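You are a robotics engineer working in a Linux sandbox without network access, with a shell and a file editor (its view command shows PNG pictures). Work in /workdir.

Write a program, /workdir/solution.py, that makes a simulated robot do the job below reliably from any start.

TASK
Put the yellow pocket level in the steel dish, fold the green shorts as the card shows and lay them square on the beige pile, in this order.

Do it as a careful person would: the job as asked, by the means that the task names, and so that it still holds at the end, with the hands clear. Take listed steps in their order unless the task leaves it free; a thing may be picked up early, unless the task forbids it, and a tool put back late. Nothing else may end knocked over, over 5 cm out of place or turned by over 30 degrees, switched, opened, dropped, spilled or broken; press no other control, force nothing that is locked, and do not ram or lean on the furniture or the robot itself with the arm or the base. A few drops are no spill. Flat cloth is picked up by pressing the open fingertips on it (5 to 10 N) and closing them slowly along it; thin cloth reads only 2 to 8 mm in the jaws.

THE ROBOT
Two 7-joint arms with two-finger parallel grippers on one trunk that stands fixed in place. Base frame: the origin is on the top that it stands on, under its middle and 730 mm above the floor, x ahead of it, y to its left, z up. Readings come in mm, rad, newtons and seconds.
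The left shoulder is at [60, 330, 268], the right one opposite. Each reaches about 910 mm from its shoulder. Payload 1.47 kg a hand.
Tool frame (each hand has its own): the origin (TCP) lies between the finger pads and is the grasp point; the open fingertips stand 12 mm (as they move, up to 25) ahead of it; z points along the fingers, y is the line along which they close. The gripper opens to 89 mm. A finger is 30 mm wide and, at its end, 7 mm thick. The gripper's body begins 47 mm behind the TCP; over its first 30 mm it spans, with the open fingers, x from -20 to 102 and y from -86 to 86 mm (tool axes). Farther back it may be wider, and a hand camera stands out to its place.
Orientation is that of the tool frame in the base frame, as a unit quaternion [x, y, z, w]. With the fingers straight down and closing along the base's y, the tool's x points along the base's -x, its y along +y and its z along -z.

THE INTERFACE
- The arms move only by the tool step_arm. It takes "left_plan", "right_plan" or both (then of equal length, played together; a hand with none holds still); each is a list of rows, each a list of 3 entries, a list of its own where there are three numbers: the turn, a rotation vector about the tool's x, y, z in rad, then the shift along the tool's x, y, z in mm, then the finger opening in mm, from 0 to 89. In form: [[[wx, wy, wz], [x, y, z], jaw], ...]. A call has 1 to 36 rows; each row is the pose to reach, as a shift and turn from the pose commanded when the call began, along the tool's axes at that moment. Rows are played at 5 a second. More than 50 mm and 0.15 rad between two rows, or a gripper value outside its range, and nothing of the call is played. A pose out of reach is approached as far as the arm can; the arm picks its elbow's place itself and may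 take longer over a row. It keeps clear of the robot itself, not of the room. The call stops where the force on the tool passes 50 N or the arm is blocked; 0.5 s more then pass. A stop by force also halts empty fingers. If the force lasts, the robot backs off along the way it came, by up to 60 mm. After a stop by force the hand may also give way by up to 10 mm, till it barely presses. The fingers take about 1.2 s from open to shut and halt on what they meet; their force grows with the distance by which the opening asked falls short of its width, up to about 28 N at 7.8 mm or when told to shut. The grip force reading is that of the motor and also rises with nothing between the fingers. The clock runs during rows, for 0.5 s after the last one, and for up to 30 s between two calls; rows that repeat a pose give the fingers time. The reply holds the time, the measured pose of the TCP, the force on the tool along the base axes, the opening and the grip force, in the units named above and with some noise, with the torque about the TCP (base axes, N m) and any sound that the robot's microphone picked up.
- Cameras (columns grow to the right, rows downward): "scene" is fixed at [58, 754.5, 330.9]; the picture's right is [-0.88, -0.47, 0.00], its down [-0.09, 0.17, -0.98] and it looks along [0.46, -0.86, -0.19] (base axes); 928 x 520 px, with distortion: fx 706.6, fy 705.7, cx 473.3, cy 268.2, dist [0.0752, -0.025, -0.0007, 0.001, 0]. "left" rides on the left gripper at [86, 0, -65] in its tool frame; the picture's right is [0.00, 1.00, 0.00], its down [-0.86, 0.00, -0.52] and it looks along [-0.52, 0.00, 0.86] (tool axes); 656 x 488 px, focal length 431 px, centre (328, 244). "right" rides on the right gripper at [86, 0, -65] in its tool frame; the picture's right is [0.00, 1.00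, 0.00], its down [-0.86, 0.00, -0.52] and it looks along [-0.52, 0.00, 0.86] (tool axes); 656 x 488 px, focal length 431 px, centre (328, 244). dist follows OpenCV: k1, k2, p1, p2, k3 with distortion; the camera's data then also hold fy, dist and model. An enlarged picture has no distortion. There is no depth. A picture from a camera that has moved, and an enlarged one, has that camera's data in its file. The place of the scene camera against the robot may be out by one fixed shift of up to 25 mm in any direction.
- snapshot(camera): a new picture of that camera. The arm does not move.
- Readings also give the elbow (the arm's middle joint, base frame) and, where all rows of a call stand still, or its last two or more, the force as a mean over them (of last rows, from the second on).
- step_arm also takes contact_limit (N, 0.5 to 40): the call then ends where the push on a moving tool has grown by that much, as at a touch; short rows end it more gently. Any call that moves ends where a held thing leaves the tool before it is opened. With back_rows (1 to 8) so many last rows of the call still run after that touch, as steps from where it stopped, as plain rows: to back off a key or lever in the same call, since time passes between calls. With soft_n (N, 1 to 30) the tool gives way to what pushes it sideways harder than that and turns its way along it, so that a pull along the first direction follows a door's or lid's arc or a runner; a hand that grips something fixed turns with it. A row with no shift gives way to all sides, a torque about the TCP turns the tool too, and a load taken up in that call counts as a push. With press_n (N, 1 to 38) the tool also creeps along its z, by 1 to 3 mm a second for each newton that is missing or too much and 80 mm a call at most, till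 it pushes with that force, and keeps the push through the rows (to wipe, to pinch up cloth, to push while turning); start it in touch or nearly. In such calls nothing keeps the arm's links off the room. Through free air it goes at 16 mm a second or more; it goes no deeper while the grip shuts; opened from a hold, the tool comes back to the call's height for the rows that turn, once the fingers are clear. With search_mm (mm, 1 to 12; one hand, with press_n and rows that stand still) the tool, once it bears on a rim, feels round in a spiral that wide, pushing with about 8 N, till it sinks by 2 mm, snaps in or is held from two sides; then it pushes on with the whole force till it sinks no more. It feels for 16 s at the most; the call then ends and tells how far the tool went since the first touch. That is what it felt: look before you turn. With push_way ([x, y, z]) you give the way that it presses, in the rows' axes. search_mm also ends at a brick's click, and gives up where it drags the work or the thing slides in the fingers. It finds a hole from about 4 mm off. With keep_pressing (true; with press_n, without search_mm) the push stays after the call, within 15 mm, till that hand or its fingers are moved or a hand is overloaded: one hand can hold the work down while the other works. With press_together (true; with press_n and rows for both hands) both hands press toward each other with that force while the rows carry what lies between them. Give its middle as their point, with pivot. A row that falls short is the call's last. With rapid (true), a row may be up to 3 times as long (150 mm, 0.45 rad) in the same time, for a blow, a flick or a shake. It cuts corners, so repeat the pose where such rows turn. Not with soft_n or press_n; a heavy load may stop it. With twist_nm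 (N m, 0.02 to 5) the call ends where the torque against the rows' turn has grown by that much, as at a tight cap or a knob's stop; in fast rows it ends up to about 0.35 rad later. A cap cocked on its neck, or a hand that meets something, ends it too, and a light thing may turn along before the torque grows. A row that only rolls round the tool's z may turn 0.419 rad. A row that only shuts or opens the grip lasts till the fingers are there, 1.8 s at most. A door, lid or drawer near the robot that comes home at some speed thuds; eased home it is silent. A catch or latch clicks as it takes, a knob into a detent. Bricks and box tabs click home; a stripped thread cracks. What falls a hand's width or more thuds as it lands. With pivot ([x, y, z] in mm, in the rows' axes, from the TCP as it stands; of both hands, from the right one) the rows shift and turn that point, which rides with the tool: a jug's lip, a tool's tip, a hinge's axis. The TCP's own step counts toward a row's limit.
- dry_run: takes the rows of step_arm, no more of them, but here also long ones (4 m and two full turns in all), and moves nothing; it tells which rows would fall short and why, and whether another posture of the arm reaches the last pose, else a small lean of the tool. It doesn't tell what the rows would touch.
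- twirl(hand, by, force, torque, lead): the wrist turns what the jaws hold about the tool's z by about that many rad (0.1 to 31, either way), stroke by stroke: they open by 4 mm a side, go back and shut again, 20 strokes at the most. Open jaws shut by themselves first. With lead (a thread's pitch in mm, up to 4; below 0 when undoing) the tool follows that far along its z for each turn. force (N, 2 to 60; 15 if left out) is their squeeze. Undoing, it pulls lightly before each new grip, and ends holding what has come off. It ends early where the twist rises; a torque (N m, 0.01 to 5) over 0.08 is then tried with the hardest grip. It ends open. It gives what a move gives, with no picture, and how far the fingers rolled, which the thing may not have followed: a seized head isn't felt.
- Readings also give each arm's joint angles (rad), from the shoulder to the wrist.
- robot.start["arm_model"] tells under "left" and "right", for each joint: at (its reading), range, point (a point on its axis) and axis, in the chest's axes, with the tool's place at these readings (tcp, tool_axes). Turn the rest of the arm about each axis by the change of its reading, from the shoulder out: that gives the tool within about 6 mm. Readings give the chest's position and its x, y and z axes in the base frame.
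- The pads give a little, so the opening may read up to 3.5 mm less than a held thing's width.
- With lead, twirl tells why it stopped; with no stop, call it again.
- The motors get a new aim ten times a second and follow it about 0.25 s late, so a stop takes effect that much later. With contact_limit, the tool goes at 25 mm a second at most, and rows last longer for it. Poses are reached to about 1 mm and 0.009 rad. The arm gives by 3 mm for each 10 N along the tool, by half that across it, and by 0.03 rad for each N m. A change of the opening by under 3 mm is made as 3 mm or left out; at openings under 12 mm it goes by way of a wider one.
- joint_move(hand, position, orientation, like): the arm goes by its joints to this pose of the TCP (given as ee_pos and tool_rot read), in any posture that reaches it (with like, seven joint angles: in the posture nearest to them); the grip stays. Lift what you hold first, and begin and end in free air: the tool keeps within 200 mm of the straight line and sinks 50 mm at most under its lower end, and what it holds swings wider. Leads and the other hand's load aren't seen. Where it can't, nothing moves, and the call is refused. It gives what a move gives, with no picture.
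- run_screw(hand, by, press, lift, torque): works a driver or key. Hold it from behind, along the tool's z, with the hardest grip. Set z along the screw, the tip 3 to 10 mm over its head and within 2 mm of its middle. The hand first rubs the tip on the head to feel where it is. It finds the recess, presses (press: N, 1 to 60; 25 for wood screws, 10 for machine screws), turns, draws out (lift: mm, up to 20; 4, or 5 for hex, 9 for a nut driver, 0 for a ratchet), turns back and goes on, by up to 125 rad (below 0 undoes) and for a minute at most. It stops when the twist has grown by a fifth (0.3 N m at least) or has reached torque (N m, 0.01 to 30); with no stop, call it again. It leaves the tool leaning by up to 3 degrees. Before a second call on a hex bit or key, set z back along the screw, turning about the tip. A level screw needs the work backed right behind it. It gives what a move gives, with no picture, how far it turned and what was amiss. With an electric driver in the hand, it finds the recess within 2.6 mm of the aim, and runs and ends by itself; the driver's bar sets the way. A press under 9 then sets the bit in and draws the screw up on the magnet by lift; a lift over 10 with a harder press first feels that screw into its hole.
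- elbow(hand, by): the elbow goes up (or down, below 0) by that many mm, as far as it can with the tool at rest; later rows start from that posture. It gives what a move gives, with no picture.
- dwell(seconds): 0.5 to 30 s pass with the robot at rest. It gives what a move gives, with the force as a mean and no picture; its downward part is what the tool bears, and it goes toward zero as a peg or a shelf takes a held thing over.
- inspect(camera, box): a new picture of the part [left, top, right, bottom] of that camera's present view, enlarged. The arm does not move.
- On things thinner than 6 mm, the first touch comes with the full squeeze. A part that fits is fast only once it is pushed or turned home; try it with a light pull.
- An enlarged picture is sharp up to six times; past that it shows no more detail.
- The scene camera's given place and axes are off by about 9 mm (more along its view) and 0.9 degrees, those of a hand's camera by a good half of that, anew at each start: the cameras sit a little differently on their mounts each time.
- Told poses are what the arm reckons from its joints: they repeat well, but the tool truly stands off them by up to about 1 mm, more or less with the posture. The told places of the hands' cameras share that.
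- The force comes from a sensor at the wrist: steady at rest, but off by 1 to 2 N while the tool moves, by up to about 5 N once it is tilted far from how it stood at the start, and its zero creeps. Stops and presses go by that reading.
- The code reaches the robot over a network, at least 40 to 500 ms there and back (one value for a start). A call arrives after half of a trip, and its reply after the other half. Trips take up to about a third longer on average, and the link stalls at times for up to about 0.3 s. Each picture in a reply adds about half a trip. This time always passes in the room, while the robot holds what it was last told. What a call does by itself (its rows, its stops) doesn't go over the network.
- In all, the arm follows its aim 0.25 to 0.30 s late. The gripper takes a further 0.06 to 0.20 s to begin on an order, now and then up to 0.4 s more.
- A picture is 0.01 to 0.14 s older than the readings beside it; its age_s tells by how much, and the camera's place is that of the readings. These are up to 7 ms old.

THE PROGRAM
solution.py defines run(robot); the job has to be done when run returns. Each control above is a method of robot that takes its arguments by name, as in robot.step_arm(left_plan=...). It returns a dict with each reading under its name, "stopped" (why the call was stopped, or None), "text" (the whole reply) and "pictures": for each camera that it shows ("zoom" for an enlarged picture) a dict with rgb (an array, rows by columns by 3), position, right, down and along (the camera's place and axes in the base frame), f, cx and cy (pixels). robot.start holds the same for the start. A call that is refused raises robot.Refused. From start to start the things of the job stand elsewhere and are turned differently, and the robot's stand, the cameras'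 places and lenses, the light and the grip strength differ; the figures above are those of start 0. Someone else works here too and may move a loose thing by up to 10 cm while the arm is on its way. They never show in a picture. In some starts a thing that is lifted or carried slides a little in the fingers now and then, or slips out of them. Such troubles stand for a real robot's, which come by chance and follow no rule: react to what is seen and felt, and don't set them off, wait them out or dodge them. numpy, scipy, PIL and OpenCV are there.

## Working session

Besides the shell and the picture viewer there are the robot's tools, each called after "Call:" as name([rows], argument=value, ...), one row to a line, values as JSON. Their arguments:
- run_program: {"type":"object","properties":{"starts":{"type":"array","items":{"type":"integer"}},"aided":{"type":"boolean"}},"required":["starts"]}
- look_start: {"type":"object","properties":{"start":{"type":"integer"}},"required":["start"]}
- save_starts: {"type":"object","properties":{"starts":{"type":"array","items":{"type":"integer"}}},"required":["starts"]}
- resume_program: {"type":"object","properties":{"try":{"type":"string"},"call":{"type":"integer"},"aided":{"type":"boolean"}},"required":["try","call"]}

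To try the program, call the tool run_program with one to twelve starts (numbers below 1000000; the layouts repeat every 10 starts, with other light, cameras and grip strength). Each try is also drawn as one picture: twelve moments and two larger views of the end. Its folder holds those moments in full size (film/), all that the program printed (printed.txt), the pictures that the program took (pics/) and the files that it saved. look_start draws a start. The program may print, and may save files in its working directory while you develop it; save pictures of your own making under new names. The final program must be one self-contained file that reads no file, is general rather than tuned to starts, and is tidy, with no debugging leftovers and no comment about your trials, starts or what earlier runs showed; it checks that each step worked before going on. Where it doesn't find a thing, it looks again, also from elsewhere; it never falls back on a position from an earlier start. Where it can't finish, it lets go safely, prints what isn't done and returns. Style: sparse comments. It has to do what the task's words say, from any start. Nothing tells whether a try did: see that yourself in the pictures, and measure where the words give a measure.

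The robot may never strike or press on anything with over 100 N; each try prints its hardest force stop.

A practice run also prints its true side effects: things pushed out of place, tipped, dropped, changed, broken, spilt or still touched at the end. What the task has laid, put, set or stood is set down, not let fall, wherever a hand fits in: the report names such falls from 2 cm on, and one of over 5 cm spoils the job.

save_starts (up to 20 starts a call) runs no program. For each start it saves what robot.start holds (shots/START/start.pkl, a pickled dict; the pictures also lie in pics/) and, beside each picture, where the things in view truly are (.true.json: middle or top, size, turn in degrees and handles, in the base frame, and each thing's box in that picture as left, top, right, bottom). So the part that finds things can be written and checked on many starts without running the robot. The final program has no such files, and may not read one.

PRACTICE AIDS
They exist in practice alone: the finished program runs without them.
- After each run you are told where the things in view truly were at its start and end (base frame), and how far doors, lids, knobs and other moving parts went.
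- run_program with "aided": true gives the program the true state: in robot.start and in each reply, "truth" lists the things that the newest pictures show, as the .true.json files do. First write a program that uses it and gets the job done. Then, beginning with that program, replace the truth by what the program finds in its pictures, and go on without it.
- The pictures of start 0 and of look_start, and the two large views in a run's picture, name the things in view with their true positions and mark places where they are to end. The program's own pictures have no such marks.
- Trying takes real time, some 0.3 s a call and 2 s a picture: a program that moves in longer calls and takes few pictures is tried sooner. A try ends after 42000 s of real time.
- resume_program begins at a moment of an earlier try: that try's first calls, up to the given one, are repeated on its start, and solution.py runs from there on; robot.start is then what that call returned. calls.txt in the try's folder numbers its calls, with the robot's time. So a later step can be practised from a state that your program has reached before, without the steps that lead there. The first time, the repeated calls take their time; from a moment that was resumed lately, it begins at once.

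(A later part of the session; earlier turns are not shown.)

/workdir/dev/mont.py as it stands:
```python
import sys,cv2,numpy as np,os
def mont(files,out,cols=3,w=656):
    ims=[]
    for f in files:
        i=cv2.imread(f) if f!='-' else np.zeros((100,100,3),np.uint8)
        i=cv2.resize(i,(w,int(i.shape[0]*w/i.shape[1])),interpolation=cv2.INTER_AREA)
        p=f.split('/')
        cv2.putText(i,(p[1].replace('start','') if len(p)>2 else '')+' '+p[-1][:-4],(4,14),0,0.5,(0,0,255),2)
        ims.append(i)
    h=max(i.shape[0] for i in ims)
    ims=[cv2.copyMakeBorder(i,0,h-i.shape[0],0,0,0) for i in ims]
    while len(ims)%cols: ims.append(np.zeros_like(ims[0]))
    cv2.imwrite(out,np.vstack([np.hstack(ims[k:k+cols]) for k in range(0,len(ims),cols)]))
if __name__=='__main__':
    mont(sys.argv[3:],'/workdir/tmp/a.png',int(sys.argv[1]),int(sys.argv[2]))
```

```bash
cd /workdir; f=""; for d in runs/036_*; do f="$f $(ls $d/k*F.png 2>/dev/null | head -1)"; done; python3 dev/mont.py 4 450 $f; for d in runs/036_*; do echo == $d; grep "^spread\|^leg on\|^folded\|^track\|TROUBLE\|END" $d/log.txt | cut -c1-230; done
```

```text
== runs/036_start160
spread (517,-336,-38.2) area 170457 widths [211.8 185.9 219.3 196.7] hems [-444.   56. -452.  -22.]
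leg on leg (639,-221,-48.4) length 491 width 271 area 118414 [-184.3    1.4 -245.8    1.  -271.3   -3.9 -288.1  -15.1]
track (221,425,0.7) (221,425,0.7) (221,425,0.7)
folded (209,424,5.2) miss 6.1 own [17.1 19.8] pile (221,425,0.7) [22.4 21.3] offset [-11.9  -0.7] box [ 0.1  6.7 -0.1 -6.7] on pile [ 5.3 19.2 -5.8  3.1]
folded (210,426,4.6) miss 5.5 own [17.7 19.8] pile (221,425,0.7) [20.7 21.1] offset [-10.8   1.4] box [ 1.1  7.4 -1.1 -7.4] on pile [ 1.8 19.4 -4.9  3.3]
== runs/036_start161
spread (585,73,10.1) area 195259 widths [238.3 235.4 249.3 241. ] hems [-452.   42. -448.   -8.]
leg on leg (605,172,-11.9) length 474 width 260 area 111857 [-188.6    0.9 -239.9   -0.7 -259.7    1.  -264.    -5.3]
track (156,626,4.7) (156,626,4.7) (110,769,-4.9)
folded (121,781,-10.3) miss 5.6 own [13.3 21.8] pile (110,769,-4.9) [14.  30.6] offset [10.2 12.8] box [-0.5  7.1  0.5 -7.1] on pile [-14.2   9.9   4.3   5.2]
folded (120,780,-10.1) miss 5.9 own [12.4 21.7] pile (110,769,-4.9) [14.1 30.6] offset [ 9.2 12.1] box [-1.   7.5  1.  -7.5] on pile [-14.5  10.1   3.9   2.6]
== runs/036_start162
spread (565,-59,-8.9) area 186395 widths [272.1 192.7 293.9 211.5] hems [-428.   32. -418.  -40.]
leg on leg (635,-220,-50.9) length 491 width 271 area 117861 [-184.     1.7 -242.7   -0.5 -270.9   -2.  -290.8   -8.5]
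track (242,664,-14.4) (241,680,-14.1) (241,680,-14.1)
folded (235,688,-11.0) miss 5.8 own [12.9 33.2] pile (241,680,-14.1) [12.7 23.4] offset [-7.2  5.9] box [-0.5  1.7  0.5 -1.7] on pile [ 0.9 14.4  0.  13.5]
folded (233,685,-10.3) miss 5.6 own [12.8 34.4] pile (241,680,-14.1) [12.5 23.8] offset [-9.   3.2] box [-1.9  1.4  1.9 -1.4] on pile [-0.9 13.1  1.  13.3]
== runs/036_start163
spread (577,25,1.1) area 182826 widths [248.4 199.1 260.7 211.6] hems [-426.   58. -432.  -12.]
leg on leg (606,186,-6.0) length 483 width 253 area 109845 [-196.9   -4.2 -236.4    2.1 -252.6    0.2 -252.2    2. ]
track (245,642,-6.8) (244,676,-6.7) (244,676,-6.7)
folded (253,700,-12.8) miss 9.8 own [20.8 27.4] pile (244,676,-6.7) [16.3 32.8] offset [ 6.4 24.7] box [ -1.5  19.3   1.5 -19.3] on pile [-10.5  31.1   2.2  -0.4]
folded (254,699,-12.9) miss 9.7 own [20.6 26.5] pile (244,676,-6.7) [17.5 33.2] offset [ 6.6 24.1] box [ -1.8  19.9   1.8 -19.9] on pile [-9.6 31.   2.9 -0.2]
== runs/036_start164
TROUBLE time limit
TROUBLE time limit
END the shorts are not folded neatly on the pile
== runs/036_start165
spread (568,-49,-8.6) area 188480 widths [244.2 205.7 267.  213.1] hems [-452.   34. -438.  -20.]
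leg on leg (613,187,-10.1) length 493 width 269 area 118532 [-187.3    2.6 -237.7    0.4 -268.5   -1.  -289.4   -7.4]
track (228,618,0.3) (187,654,17.3) (187,654,17.3)
folded (193,663,8.7) miss 8.4 own [ 8.2 42.6] pile (187,654,17.3) [23.9 44. ] offset [7.9 6.9] box [ 1.  1. -1. -1.] on pile [-18.3  -5.2  -2.    3.4]
folded (191,663,8.6) miss 8.0 own [10.1 41.4] pile (187,654,17.3) [24.1 44.6] offset [6.2 7.9] box [-0.8  3.4  0.8 -3.4] on pile [-22.3  -2.3  -2.4   1.5]
== runs/036_start166
spread (610,42,3.3) area 212237 widths [240.1 280.7 264.8 303.5] hems [-440.   66. -444.    4.]
leg on leg (611,178,-10.5) length 475 width 269 area 113195 [-189.9   -1.6 -240.1    0.7 -269.1   -2.2 -282.9  -13.8]
track (190,551,-1.5) (190,551,-1.5) (76,768,-7.7)
folded (83,766,-13.0) miss 7.0 own [32.7 38.6] pile (76,768,-7.7) [31.  32.5] offset [ 7.7 -1. ] box [-3.7 -7.   3.7  7. ] on pile [-20.5 -18.4   3.8  -0.2]
folded (81,766,-12.8) miss 7.2 own [34.6 37.8] pile (76,768,-7.7) [32.4 32.9] offset [ 5.  -1.1] box [-5.9 -7.1  5.9  7.1] on pile [-26.4 -18.4   3.2  -0.5]
== runs/036_start167
spread (619,53,-1.1) area 218215 widths [261.9 257.7 288.5 283.3] hems [-462.   28. -454.  -40.]
leg on leg (620,180,-4.0) length 511 width 279 area 130067 [-206.6    1.2 -278.6    0.2 -279.3    0.3 -282.9   18.1]
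track (252,623,-9.7) (189,672,-4.0) (189,672,-4.0)
folded (196,692,-6.9) miss 10.4 own [29.1 32.5] pile (189,672,-4.0) [25.  32.7] offset [ 5.2 20.1] box [-18.6 -15.5  18.6  15.5] on pile [-25.4   0.5  20.6  24.9]
folded (198,695,-8.1) miss 10.7 own [31.2 38. ] pile (189,672,-4.0) [26.3 32.7] offset [ 7.3 23.4] box [-17.7 -17.5  17.7  17.5] on pile [-27.3   0.1  20.5  25.5]
== runs/036_start168
spread (537,-303,-35.7) area 183864 widths [236.8 235.6 256.1 223.6] hems [-438.   42. -438.  -12.]
leg on leg (622,-218,-50.7) length 478 width 261 area 108307 [-178.9    1.5 -230.3   -0.2 -260.7   -0.6 -280.3  -22.6]
track (235,471,0.3) (235,471,0.3) (235,471,0.3)
folded (238,483,0.5) miss 5.2 own [12.6 20.6] pile (235,471,0.3) [10.5 29.5] offset [ 2.3 11.9] box [-7.6  6.8  7.6 -6.8] on pile [-4.5 19.1 10.3  5.1]
folded (236,482,1.2) miss 5.0 own [12.4 21. ] pile (235,471,0.3) [11.6 29. ] offset [ 0.4 10.9] box [-8.4  7.   8.4 -7. ] on pile [-5.  19.2 10.5  5.2]
== runs/036_start169
spread (581,-89,-5.7) area 207735 widths [231.5 274.3 255.  302.6] hems [-438.   58. -442.  -10.]
leg on leg (634,-213,-48.8) length 492 width 268 area 119417 [-184.     1.1 -237.2   -0.7 -268.3    1.8 -281.5   -1.2]
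track (164,627,4.1) (151,639,10.1) (151,639,10.1)
folded (168,706,4.5) miss 14.6 own [54.2 50.3] pile (151,639,10.1) [84.3 49.6] offset [29.4 63.6] box [-16.1 -35.2  16.1  35.2] on pile [-13.   24.9  35.7  86.9]
TROUBLE the folded shorts are out of shape
TROUBLE time limit
END the shorts are not folded neatly on the pile
== runs/036_start175
spread (579,-45,-5.7) area 196213 widths [232.5 239.1 250.6 234.9] hems [-436.   80. -444.   18.]
leg on leg (611,180,-8.9) length 477 width 268 area 117363 [-195.     1.7 -239.5   -0.6 -267.6   -0.8 -281.9    0.7]
track (262,531,-0.9) (186,652,17.3) (186,652,17.3)
folded (207,676,-1.5) miss 11.3 own [12.9 38.2] pile (186,652,17.3) [38.  79.6] offset [27.1 16.3] box [ -1.5  14.    1.5 -14. ] on pile [-36.6  13.5   0.4  -0.1]
folded (206,675,-1.4) miss 11.0 own [13.6 37.7] pile (186,652,17.3) [39.  78.3] offset [26.1 15.9] box [ -1.4  13.9   1.4 -13.9] on pile [-37.6  12.5   0.6  -1.8]
== runs/036_start176
spread (613,39,0.6) area 214076 widths [244.2 276.3 267.7 306.5] hems [-442.   62. -444.   -8.]
leg on leg (611,168,-12.0) length 484 width 268 area 113651 [-184.3    1.6 -236.    -1.4 -268.2    2.  -280.2   -3.1]
track (189,546,-1.0) (189,546,-1.0) (77,770,-8.1)
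folded (124,795,-21.2) miss 11.6 own [48.2 47.6] pile (77,770,-8.1) [45.5 61.7] offset [43.1 31.8] box [-21.1 -22.   21.1  22. ] on pile [-45.   -9.   47.2   8.8]
folded (122,797,-21.4) miss 11.4 own [46.6 43.9] pile (77,770,-8.1) [44.1 60.8] offset [41.2 33. ] box [-18.5 -22.1  18.5  22.1] on pile [-45.   -9.2  42.    7.5]
```

View /workdir/tmp/a.png

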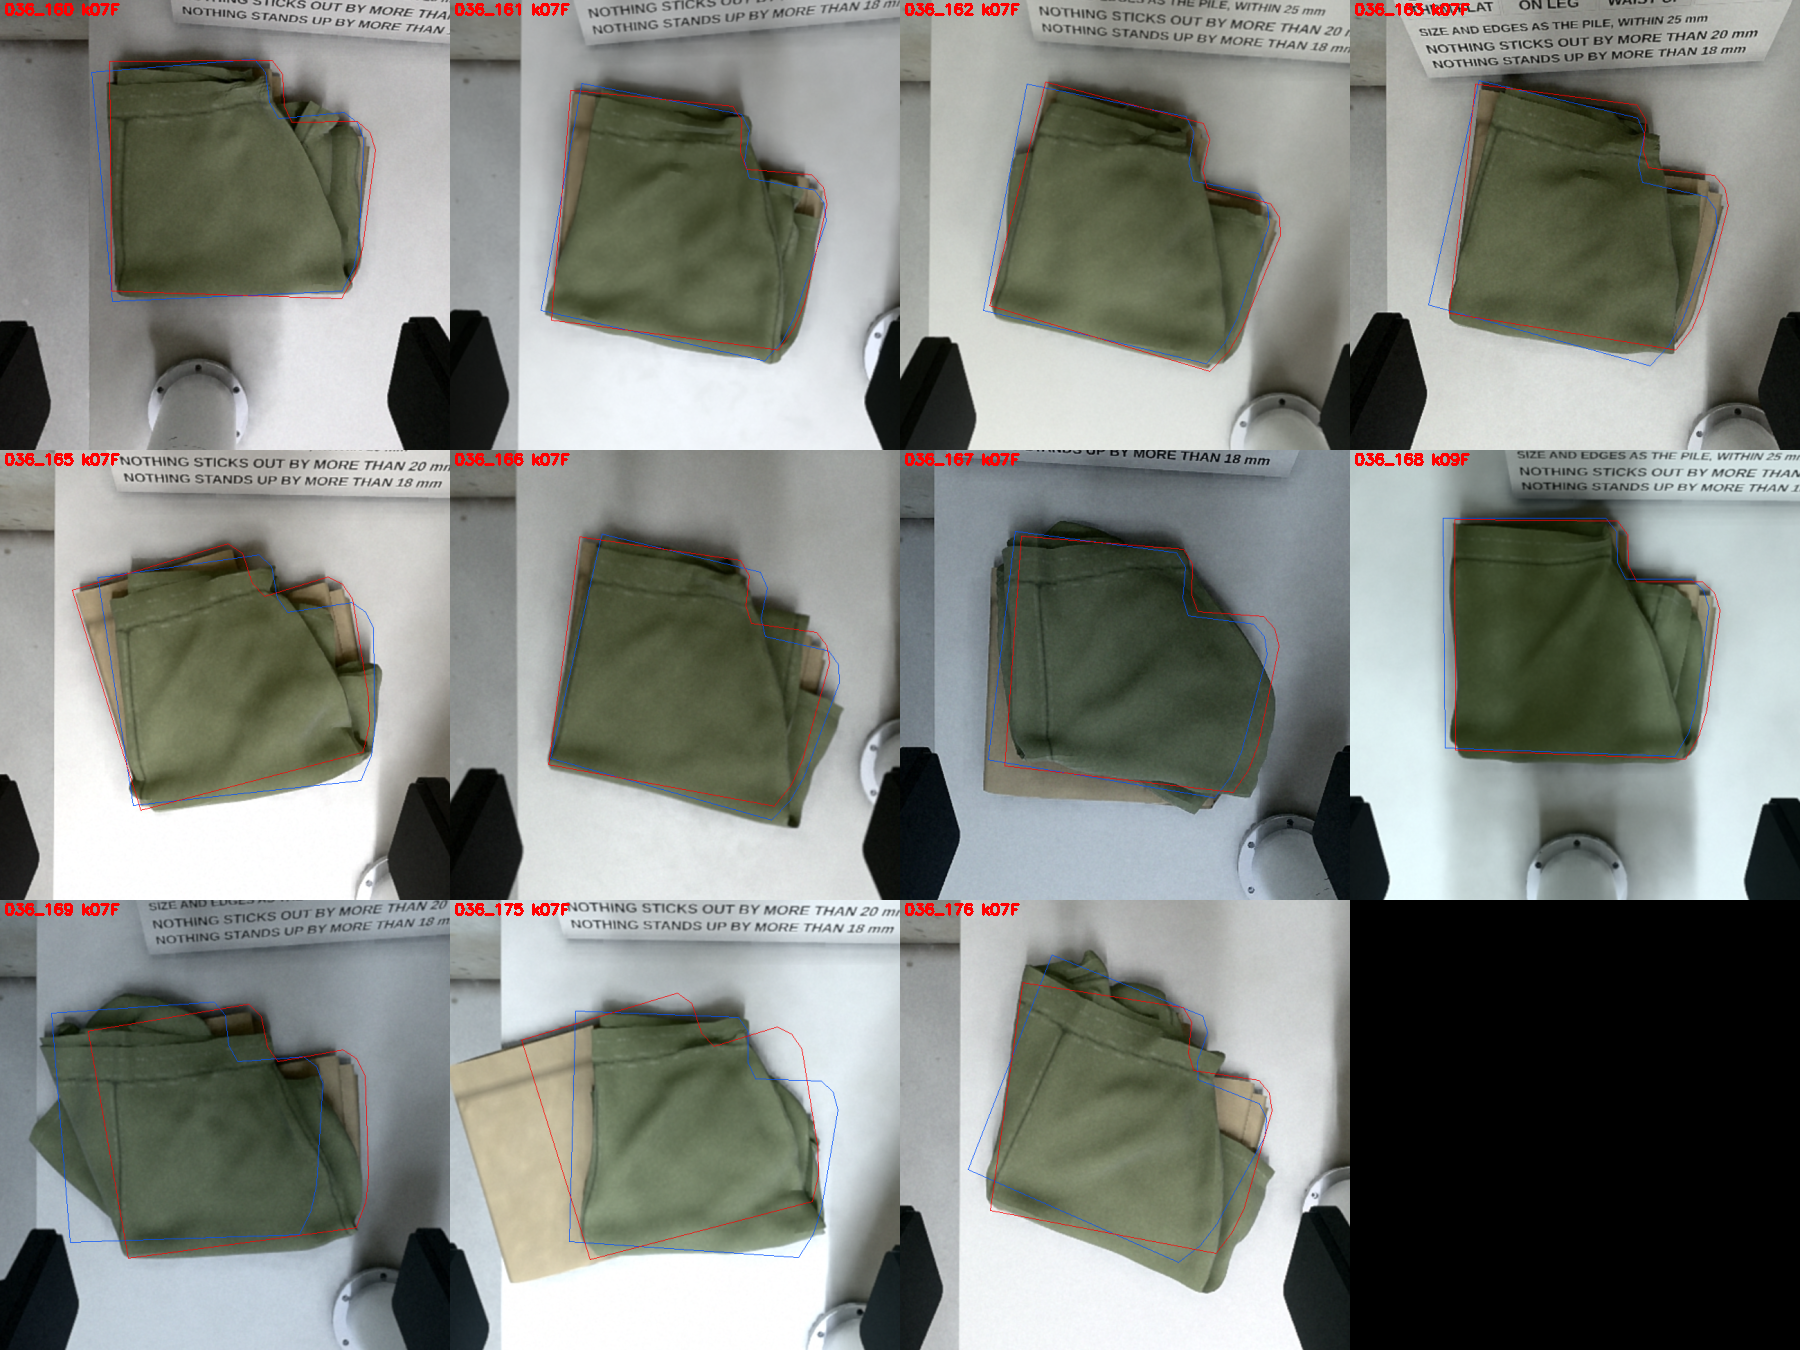

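```bash
cd /workdir; f=""; for s in 160 161 162 163 165 166; do for t in T B H C D; do f="$f $(ls runs/036_start$s/k*$t.png | tail -1)"; done; done; python3 dev/mont.py 5 360 $f; cp tmp/a.png tmp/b.png;  f=""; for s in 167 168 169 175 176; do for t in T B H C D; do f="$f $(ls runs/036_start$s/k*$t.png | tail -1)"; done; done; python3 dev/mont.py 5 360 $f runs/036_start164/k0[2-6]*.png; for d in runs/036_*; do echo $d $(grep "^==" $d/log.txt | awk '{printf "%s %s ", $2,$4}'); done
```

```text
runs/036_start160 k01A real=217 k02T real=801 k03B real=1776 k04H real=3057 k05C real=4241 k06D real=5690 k07F real=6523 k08F real=6791
runs/036_start161 k01A real=202 k02T real=759 k03B real=1711 k04H real=2926 k05C real=3870 k06D real=4786 k07F real=6198 k08F real=6446
runs/036_start162 k01A real=200 k02T real=691 k03B real=1705 k04H real=2817 k05C real=3761 k06D real=4666 k07F real=5716 k08F real=6029
runs/036_start163 k01A real=196 k02T real=651 k03B real=1487 k04H real=2382 k05C real=3370 k06D real=4346 k07F real=5388 k08F real=5760
runs/036_start164 k01A real=180 k02T real=744 k03B real=1485 k04H real=2488 k05T real=3053 k06B real=3760 k07H real=4565 k08A real=4569
runs/036_start165 k01A real=221 k02T real=808 k03B real=1648 k04H real=2775 k05C real=3725 k06D real=4951 k07F real=6016 k08F real=6316
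runs/036_start166 k01A real=179 k02T real=654 k03B real=1404 k04H real=2141 k05C real=3067 k06D real=4021 k07F real=5285 k08F real=5678
runs/036_start167 k01A real=244 k02T real=775 k03B real=1601 k04H real=2626 k05C real=3511 k06D real=4548 k07F real=5804 k08F real=6162
runs/036_start168 k01A real=251 k02T real=846 k03B real=1962 k04T real=2738 k05B real=3668 k06H real=3786 k07C real=5047 k08D real=6154 k09F real=6802 k10F real=7021
runs/036_start169 k01A real=207 k02T real=677 k03B real=1637 k04H real=2838 k05C real=3811 k06D real=4822 k07F real=5788 k08A real=5797
runs/036_start175 k01A real=259 k02T real=756 k03B real=1755 k04H real=2822 k05C real=3529 k06D real=4541 k07F real=5660 k08F real=5962
runs/036_start176 k01A real=194 k02T real=668 k03B real=1643 k04H real=2668 k05C real=3377 k06D real=4300 k07F real=5479 k08F real=5854
```

View /workdir/tmp/b.png

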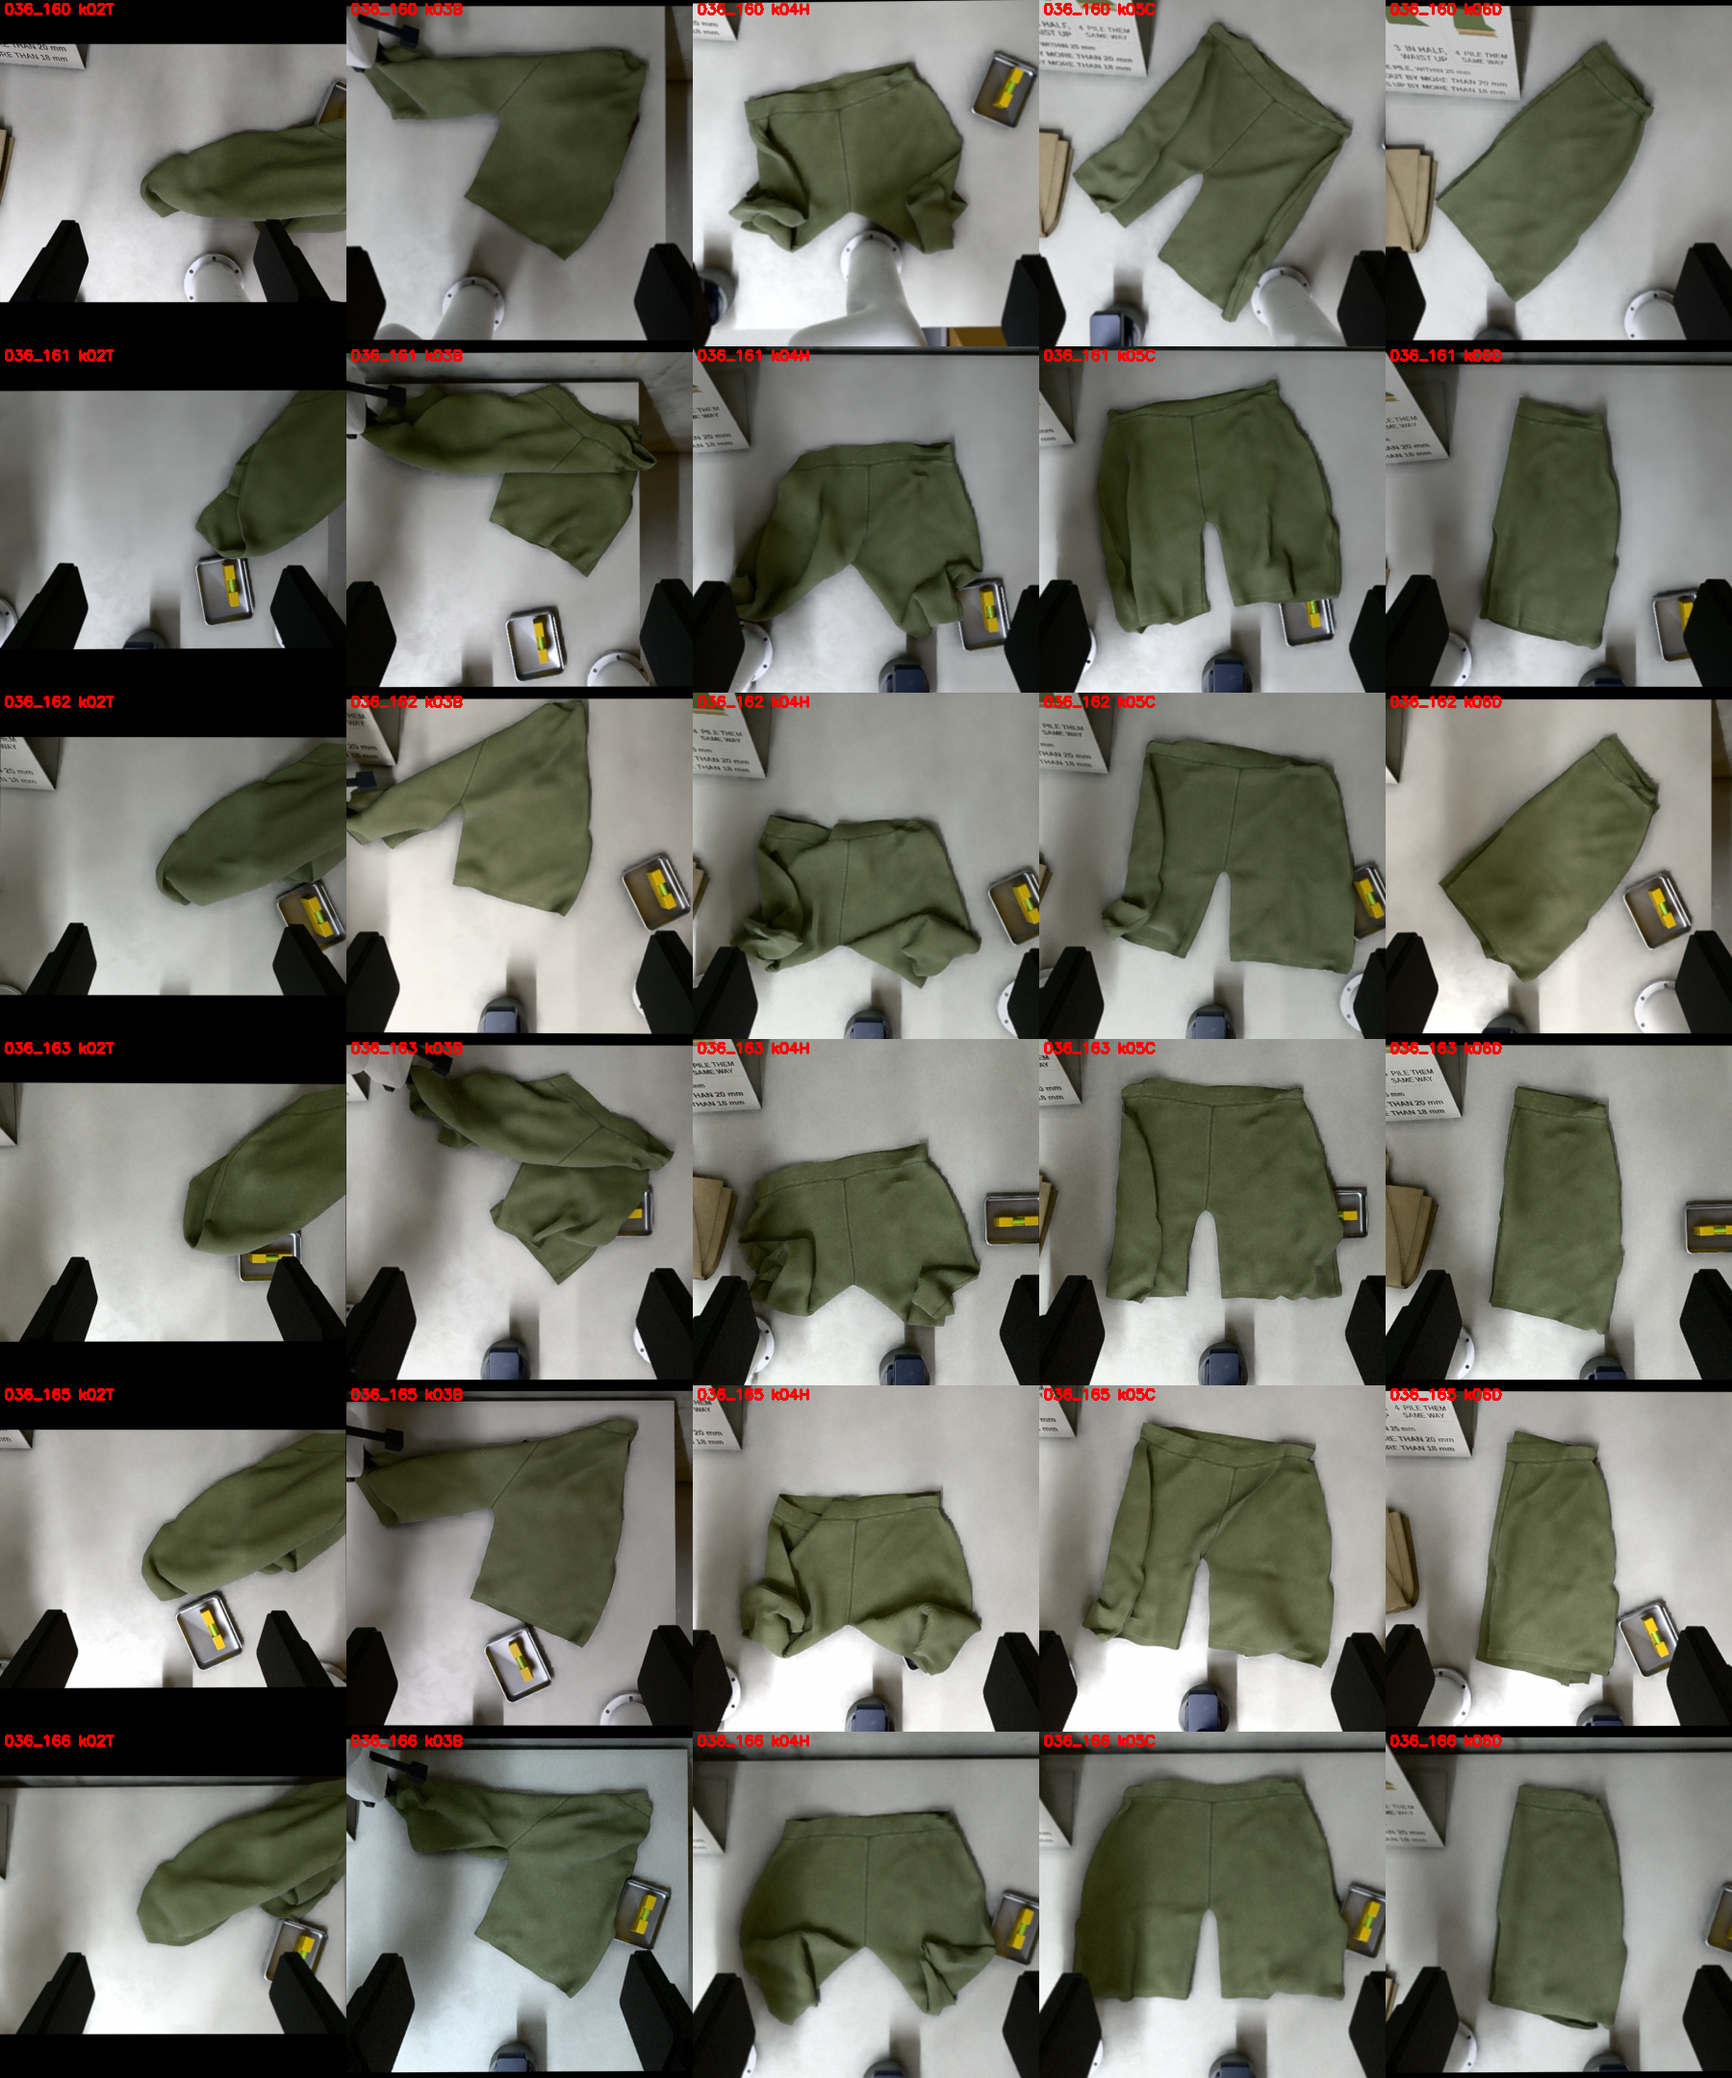

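View /workdir/tmp/a.png

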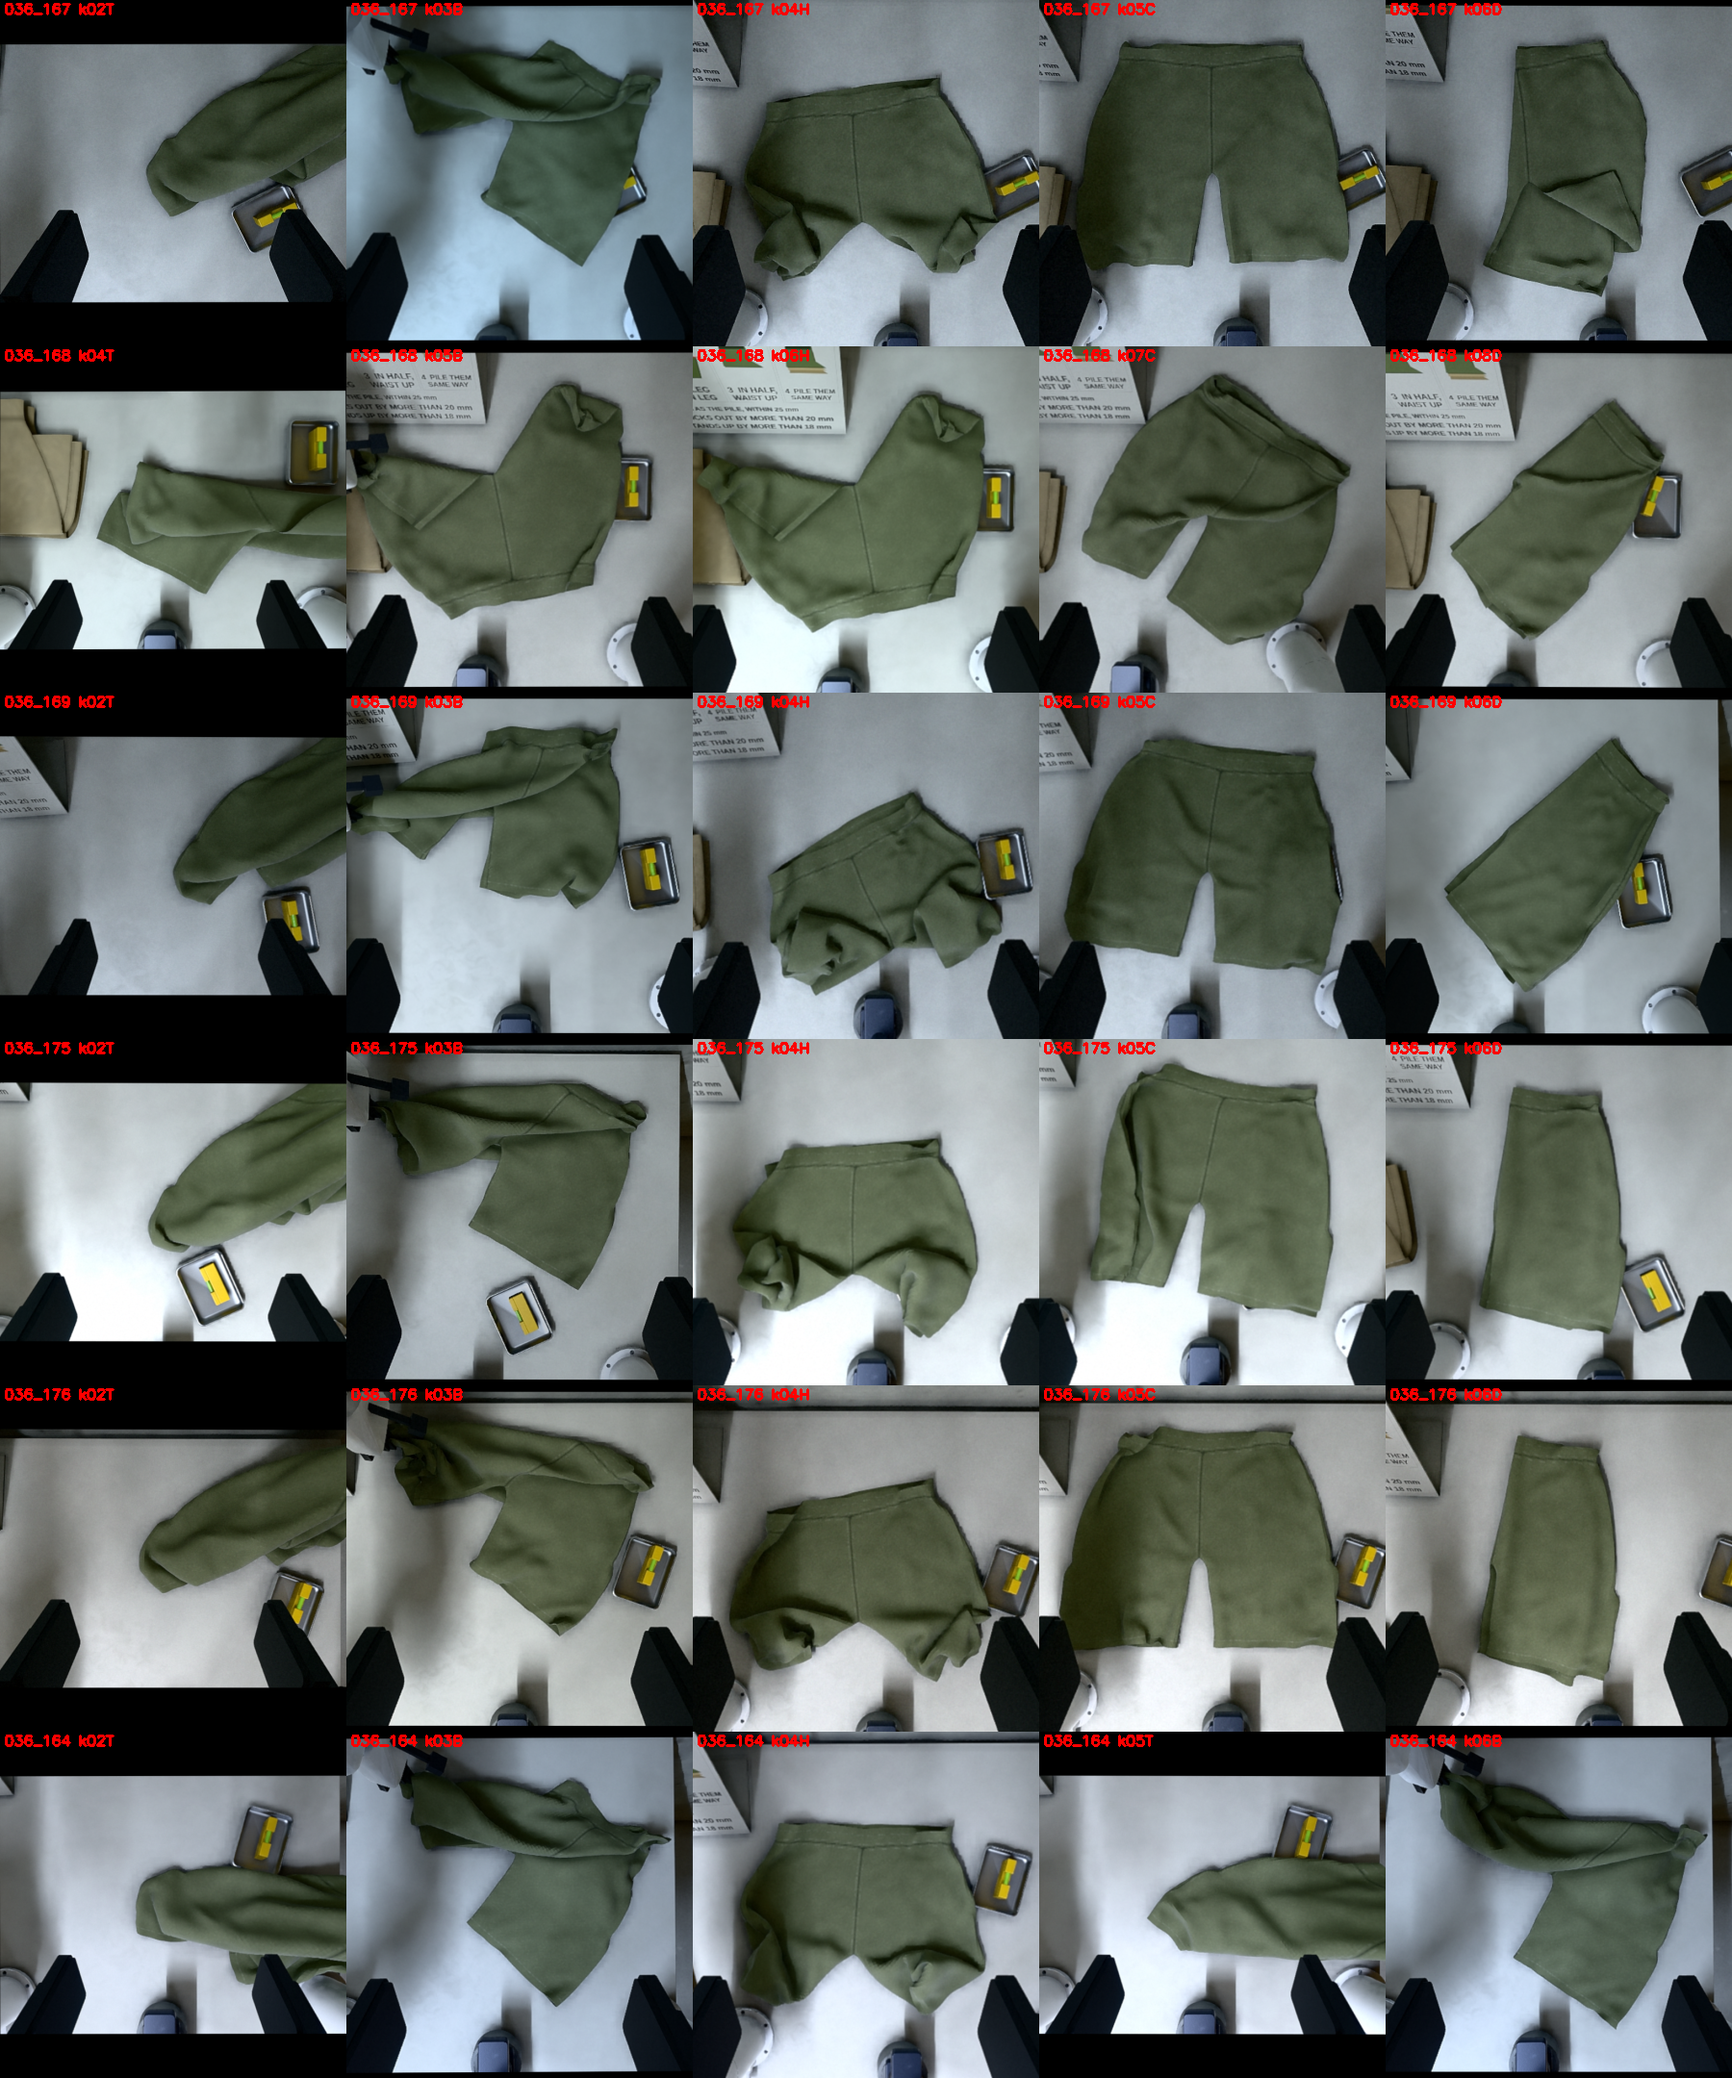

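```bash
cd /workdir; for s in 160 161 162 163 165 166 167 168 169 175 176; do echo == $s; sed -n '/^leg on leg/,$p' runs/036_start$s/log.txt | grep "pinched\|carried\|drawn\|!!\|??\|track f" | sed 's/t=[0-9.]* real=[0-9]* //' | cut -c1-170 | awk '/track f/{if(n++)next}1'; echo "  top_z:" $(sed -n '/^== k..F/,$p' runs/036_start$s/log.txt | grep "T green" | grep -o "top_z=[0-9]*" | cut -d= -f2) " patF:" $(sed -n '/^== k..F/,$p' runs/036_start$s/log.txt | grep "   pat " | sed 's/.*, \(-\?[0-9.]*\)\] *$/\1/'); done
```

```text
== 160
   pinched | l [444, -42, 32] g10.8 F[-0.6, -0.7, 10.0] | r [288, -168, 30] g10.8 F[-0.8, 2.4, 8.8]
   track forced 0 alone 0 shift [ 0. -0. -0.]
   carried | l [522, 398, 327] g8.5 F[0.0, -0.4, -1.9] | r [516, 195, 322] g10.3 F[0.1, 0.0, -1.5]
   carried | l [248, 396, 75] g8.7 F[1.9, -1.2, 1.0] | r [244, 191, 71] g10.8 F[2.9, 0.6, 3.5]
   drawn | l [248, 396, 75] g8.7 F[2.0, -1.0, 1.0] | r [244, 191, 71] g10.8 F[2.8, 0.7, 3.3]
  top_z: 73 73 67 67 67 67 68 68  patF: 1.3 5.9 3.6 -0.6 -0.2
== 161
   pinched | l [340, 200, 31] g9.6 F[-2.3, -0.1, 9.1] | r [296, 19, 30] g10.4 F[0.6, 0.4, 9.1]
   track forced 0 alone 147 shift [ 0. -0.  0.]
   carried | l [457, 619, 330] g6.7 F[0.0, -0.8, -0.4] | r [465, 428, 322] g10.0 F[-0.2, 2.2, -3.5]
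   !! None left hand out of reach, approached as far as the arm can: row 11 (row 11: the arm would meet the other arm; short by 12.0 mm and 0.0 rad)
   carried | l [193, 598, 82] g6.7 F[0.3, -2.1, 0.3] | r [192, 405, 69] g10.0 F[1.2, 3.4, 0.0]
   drawn | l [186, 597, 77] g6.7 F[1.5, -0.5, 1.6] | r [194, 406, 76] g10.0 F[0.2, 1.8, -0.7]
   drawn | l [134, 736, 76] g6.7 F[1.0, -1.8, 1.0] | r [313, 230, 132] g44.0 F[0.1, 0.1, -0.1]
  top_z: 79 79 70 69 66 66 66 66  patF: 1.8 4.6 3.4 0.9 2.2
== 162
   pinched | l [448, -33, 32] g8.1 F[-2.2, -0.4, 9.7] | r [282, -156, 30] g10.5 F[-0.3, 1.8, 8.6]
   track forced -2 alone 0 shift [  4.9 -15.2  -0.3]
   carried | l [520, 560, 330] g7.5 F[-0.1, -0.6, -2.0] | r [465, 358, 321] g9.9 F[-1.0, 2.4, -1.2]
   carried | l [255, 628, 77] g7.5 F[1.4, -0.6, 0.2] | r [201, 424, 68] g9.6 F[0.5, 0.8, 1.7]
   drawn | l [254, 644, 77] g7.5 F[0.9, -2.1, 0.0] | r [200, 439, 67] g9.6 F[-0.9, -0.3, 1.8]
  top_z: 86 86 81 81 81 80 79 79  patF: 3.3 4.3 8.0 2.2 0.5
== 163
   pinched | l [342, 186, 31] g9.2 F[-0.2, -0.6, 8.8] | r [314, 8, 31] g9.9 F[-0.7, -0.3, 9.6]
   track forced -4 alone 0 shift [  5.  -34.1  -0.1]
   carried | l [537, 575, 329] g8.2 F[-0.3, -1.5, 0.0] | r [509, 393, 323] g8.9 F[0.2, 1.4, -2.6]
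   carried | l [266, 608, 75] g8.2 F[1.5, -0.2, 1.4] | r [237, 423, 71] g9.2 F[2.0, -0.3, 2.9]
   drawn | l [265, 643, 75] g8.2 F[0.7, -2.6, 1.3] | r [235, 457, 70] g8.9 F[-0.9, -1.7, 2.5]
  top_z: 68 68 66 66 66 66 64 64  patF: 0.8 5.4 4.2 0.2 1.4
== 165
   pinched | l [348, 207, 30] g7.9 F[-0.4, 0.3, 9.7] | r [307, 13, 30] g10.4 F[0.5, 1.4, 8.6]
   track forced -18 alone 0 shift [ 28.  -46.2 -17. ]
   carried | l [526, 590, 329] g7.2 F[-0.3, -1.2, -0.7] | r [519, 390, 321] g8.6 F[0.4, 0.1, 0.7]
   carried | l [253, 588, 74] g7.2 F[1.4, -0.5, 1.6] | r [247, 385, 68] g8.6 F[1.7, 1.5, 1.4]
   drawn | l [220, 634, 74] g7.2 F[1.5, -2.3, 0.7] | r [271, 437, 67] g8.3 F[-1.3, -1.5, 3.5]
  top_z: 81 81 81 79 78 78 70 70  patF: 2.5 9.1 9.3 1.8 2.0
== 166
   pinched | l [349, 200, 30] g11.6 F[1.4, -0.8, 8.6] | r [301, 7, 30] g12.1 F[-1.3, 1.3, 9.4]
   track forced 0 alone 244 shift [ 0. -0.  0.]
   carried | l [484, 514, 327] g11.6 F[0.2, -0.2, -0.7] | r [476, 310, 326] g11.6 F[-0.3, 0.0, -1.4]
   carried | l [212, 520, 73] g11.6 F[1.7, -0.7, 1.7] | r [204, 317, 70] g11.6 F[0.1, 0.4, 0.2]
   drawn | l [212, 520, 73] g11.6 F[1.7, -0.7, 1.5] | r [204, 317, 70] g11.6 F[0.0, 0.3, -0.1]
   drawn | l [93, 733, 73] g11.6 F[1.5, -1.7, 0.5] | r [323, 146, 129] g43.5 F[-0.3, 0.1, -0.2]
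  top_z: 84 84 84 84 84 84 84 84  patF: 0.5 1.2 4.0 0.9 0.9
== 167
   pinched | l [356, 171, 29] g9.3 F[0.5, 0.2, 10.5] | r [332, -44, 33] g9.3 F[1.1, 0.6, 9.5]
   track forced -0 alone 0 shift [  9.4 -18.3   0.6]
   ?? left hand would fall short: row 11 (row 11: the arm would meet the other arm; short by 11.0 mm and 0.0 rad; another posture of the arm reaches the last pose)
   ?? left hand would fall short: row 11 (row 11: the arm would meet the other arm; short by 10.0 mm and 0.0 rad; another posture of the arm reaches the last pose)
   ?? left hand would fall short: row 11 (row 11: the arm would meet the other arm; short by 24.0 mm and 0.07 rad; another posture of the arm reaches the last pose)
   carried | l [541, 544, 326] g7.7 F[-0.1, -0.4, -2.0] | r [498, 327, 324] g8.0 F[0.2, -0.2, -0.5]
   carried | l [271, 590, 73] g7.7 F[1.8, -1.5, 0.6] | r [230, 372, 75] g9.0 F[3.1, -1.2, 7.5]
   !! None left hand out of reach, approached as far as the arm can: row 4 (row 4: the arm would meet the other arm; short by 11.0 mm and 0.017 rad)
   drawn | l [220, 634, 74] g7.7 F[1.8, -0.1, 0.0] | r [190, 419, 73] g8.3 F[1.5, -4.2, 6.0]
  top_z: 78 78 78 76 73 71 71 71  patF: -0.4 8.7 4.0 1.0 0.6
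== 168
   pinched | l [436, -30, 30] g8.4 F[-0.8, 1.9, 8.7] | r [283, -143, 30] g10.4 F[1.2, -0.4, 8.7]
   track forced 0 alone 0 shift [ 0. -0. -0.]
   carried | l [534, 441, 328] g7.2 F[-0.3, 0.5, -1.1] | r [526, 248, 325] g9.6 F[0.0, 1.2, -2.0]
   carried | l [261, 440, 75] g7.2 F[1.3, 0.4, 0.5] | r [255, 246, 72] g9.6 F[2.2, 0.7, 2.5]
   drawn | l [261, 440, 75] g7.2 F[1.0, 0.3, 0.6] | r [255, 246, 72] g9.6 F[2.1, 0.9, 2.6]
  top_z: 75 75 75 74 72 72 71 71  patF: 0.6 0.6 1.2 -0.5 0.0
== 169
   pinched | l [442, -32, 29] g11.5 F[0.1, -0.8, 10.7] | r [286, -156, 30] g10.2 F[1.7, 0.0, 7.4]
   track forced -7 alone 0 shift [ 11.1 -13.9  -6. ]
   carried | l [461, 618, 332] g11.5 F[-0.2, -0.4, -2.2] | r [470, 418, 325] g9.3 F[-0.3, 0.3, -0.2]
   carried | l [189, 600, 77] g11.5 F[0.7, -0.7, 0.2] | r [196, 396, 73] g9.6 F[-0.1, 0.8, 0.3]
   drawn | l [178, 615, 76] g11.5 F[0.6, -1.1, -0.2] | r [206, 413, 72] g9.6 F[-0.8, 0.3, 0.7]
  top_z: 70 70  patF:
== 175
   pinched | l [346, 196, 30] g10.9 F[0.0, 0.4, 8.8] | r [308, 2, 31] g10.2 F[0.2, 0.3, 7.7]
   track forced -24 alone 0 shift [  37.  -138.6  -18.2]
   carried | l [561, 493, 329] g10.2 F[-0.4, 1.1, -1.5] | r [549, 297, 325] g9.6 F[-0.4, -0.1, -1.4]
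   carried | l [287, 499, 76] g10.2 F[1.2, 0.3, 0.8] | r [277, 299, 68] g9.6 F[0.3, 0.1, 0.2]
   drawn | l [219, 631, 76] g9.6 F[2.6, -1.8, -0.6] | r [272, 436, 68] g9.6 F[-1.1, -1.0, 0.9]
  top_z: 66 66 66 66 62 62 62 62  patF: -0.4 -0.8 1.3 -0.2 -0.6
== 176
   pinched | l [346, 197, 30] g10.9 F[-0.4, -0.4, 9.1] | r [295, -2, 29] g9.2 F[-0.8, -1.1, 10.1]
   track forced 0 alone 250 shift [ 0. -0.  0.]
   carried | l [486, 510, 328] g9.2 F[-0.1, -0.2, -1.3] | r [476, 302, 325] g8.4 F[0.4, 0.0, -0.4]
   carried | l [214, 515, 74] g9.5 F[2.2, -0.6, 2.1] | r [204, 305, 69] g8.4 F[0.2, 0.1, -0.1]
   drawn | l [214, 515, 74] g9.5 F[2.1, -0.6, 2.0] | r [204, 305, 69] g8.4 F[0.3, 0.1, 0.0]
   drawn | l [97, 736, 74] g9.5 F[1.1, -2.1, 0.5] | r [323, 136, 129] g43.7 F[0.3, -0.5, 0.0]
  top_z: 70 70 68 68 68 66 66 66  patF: 1.3 0.3 4.4 2.7 2.2
```

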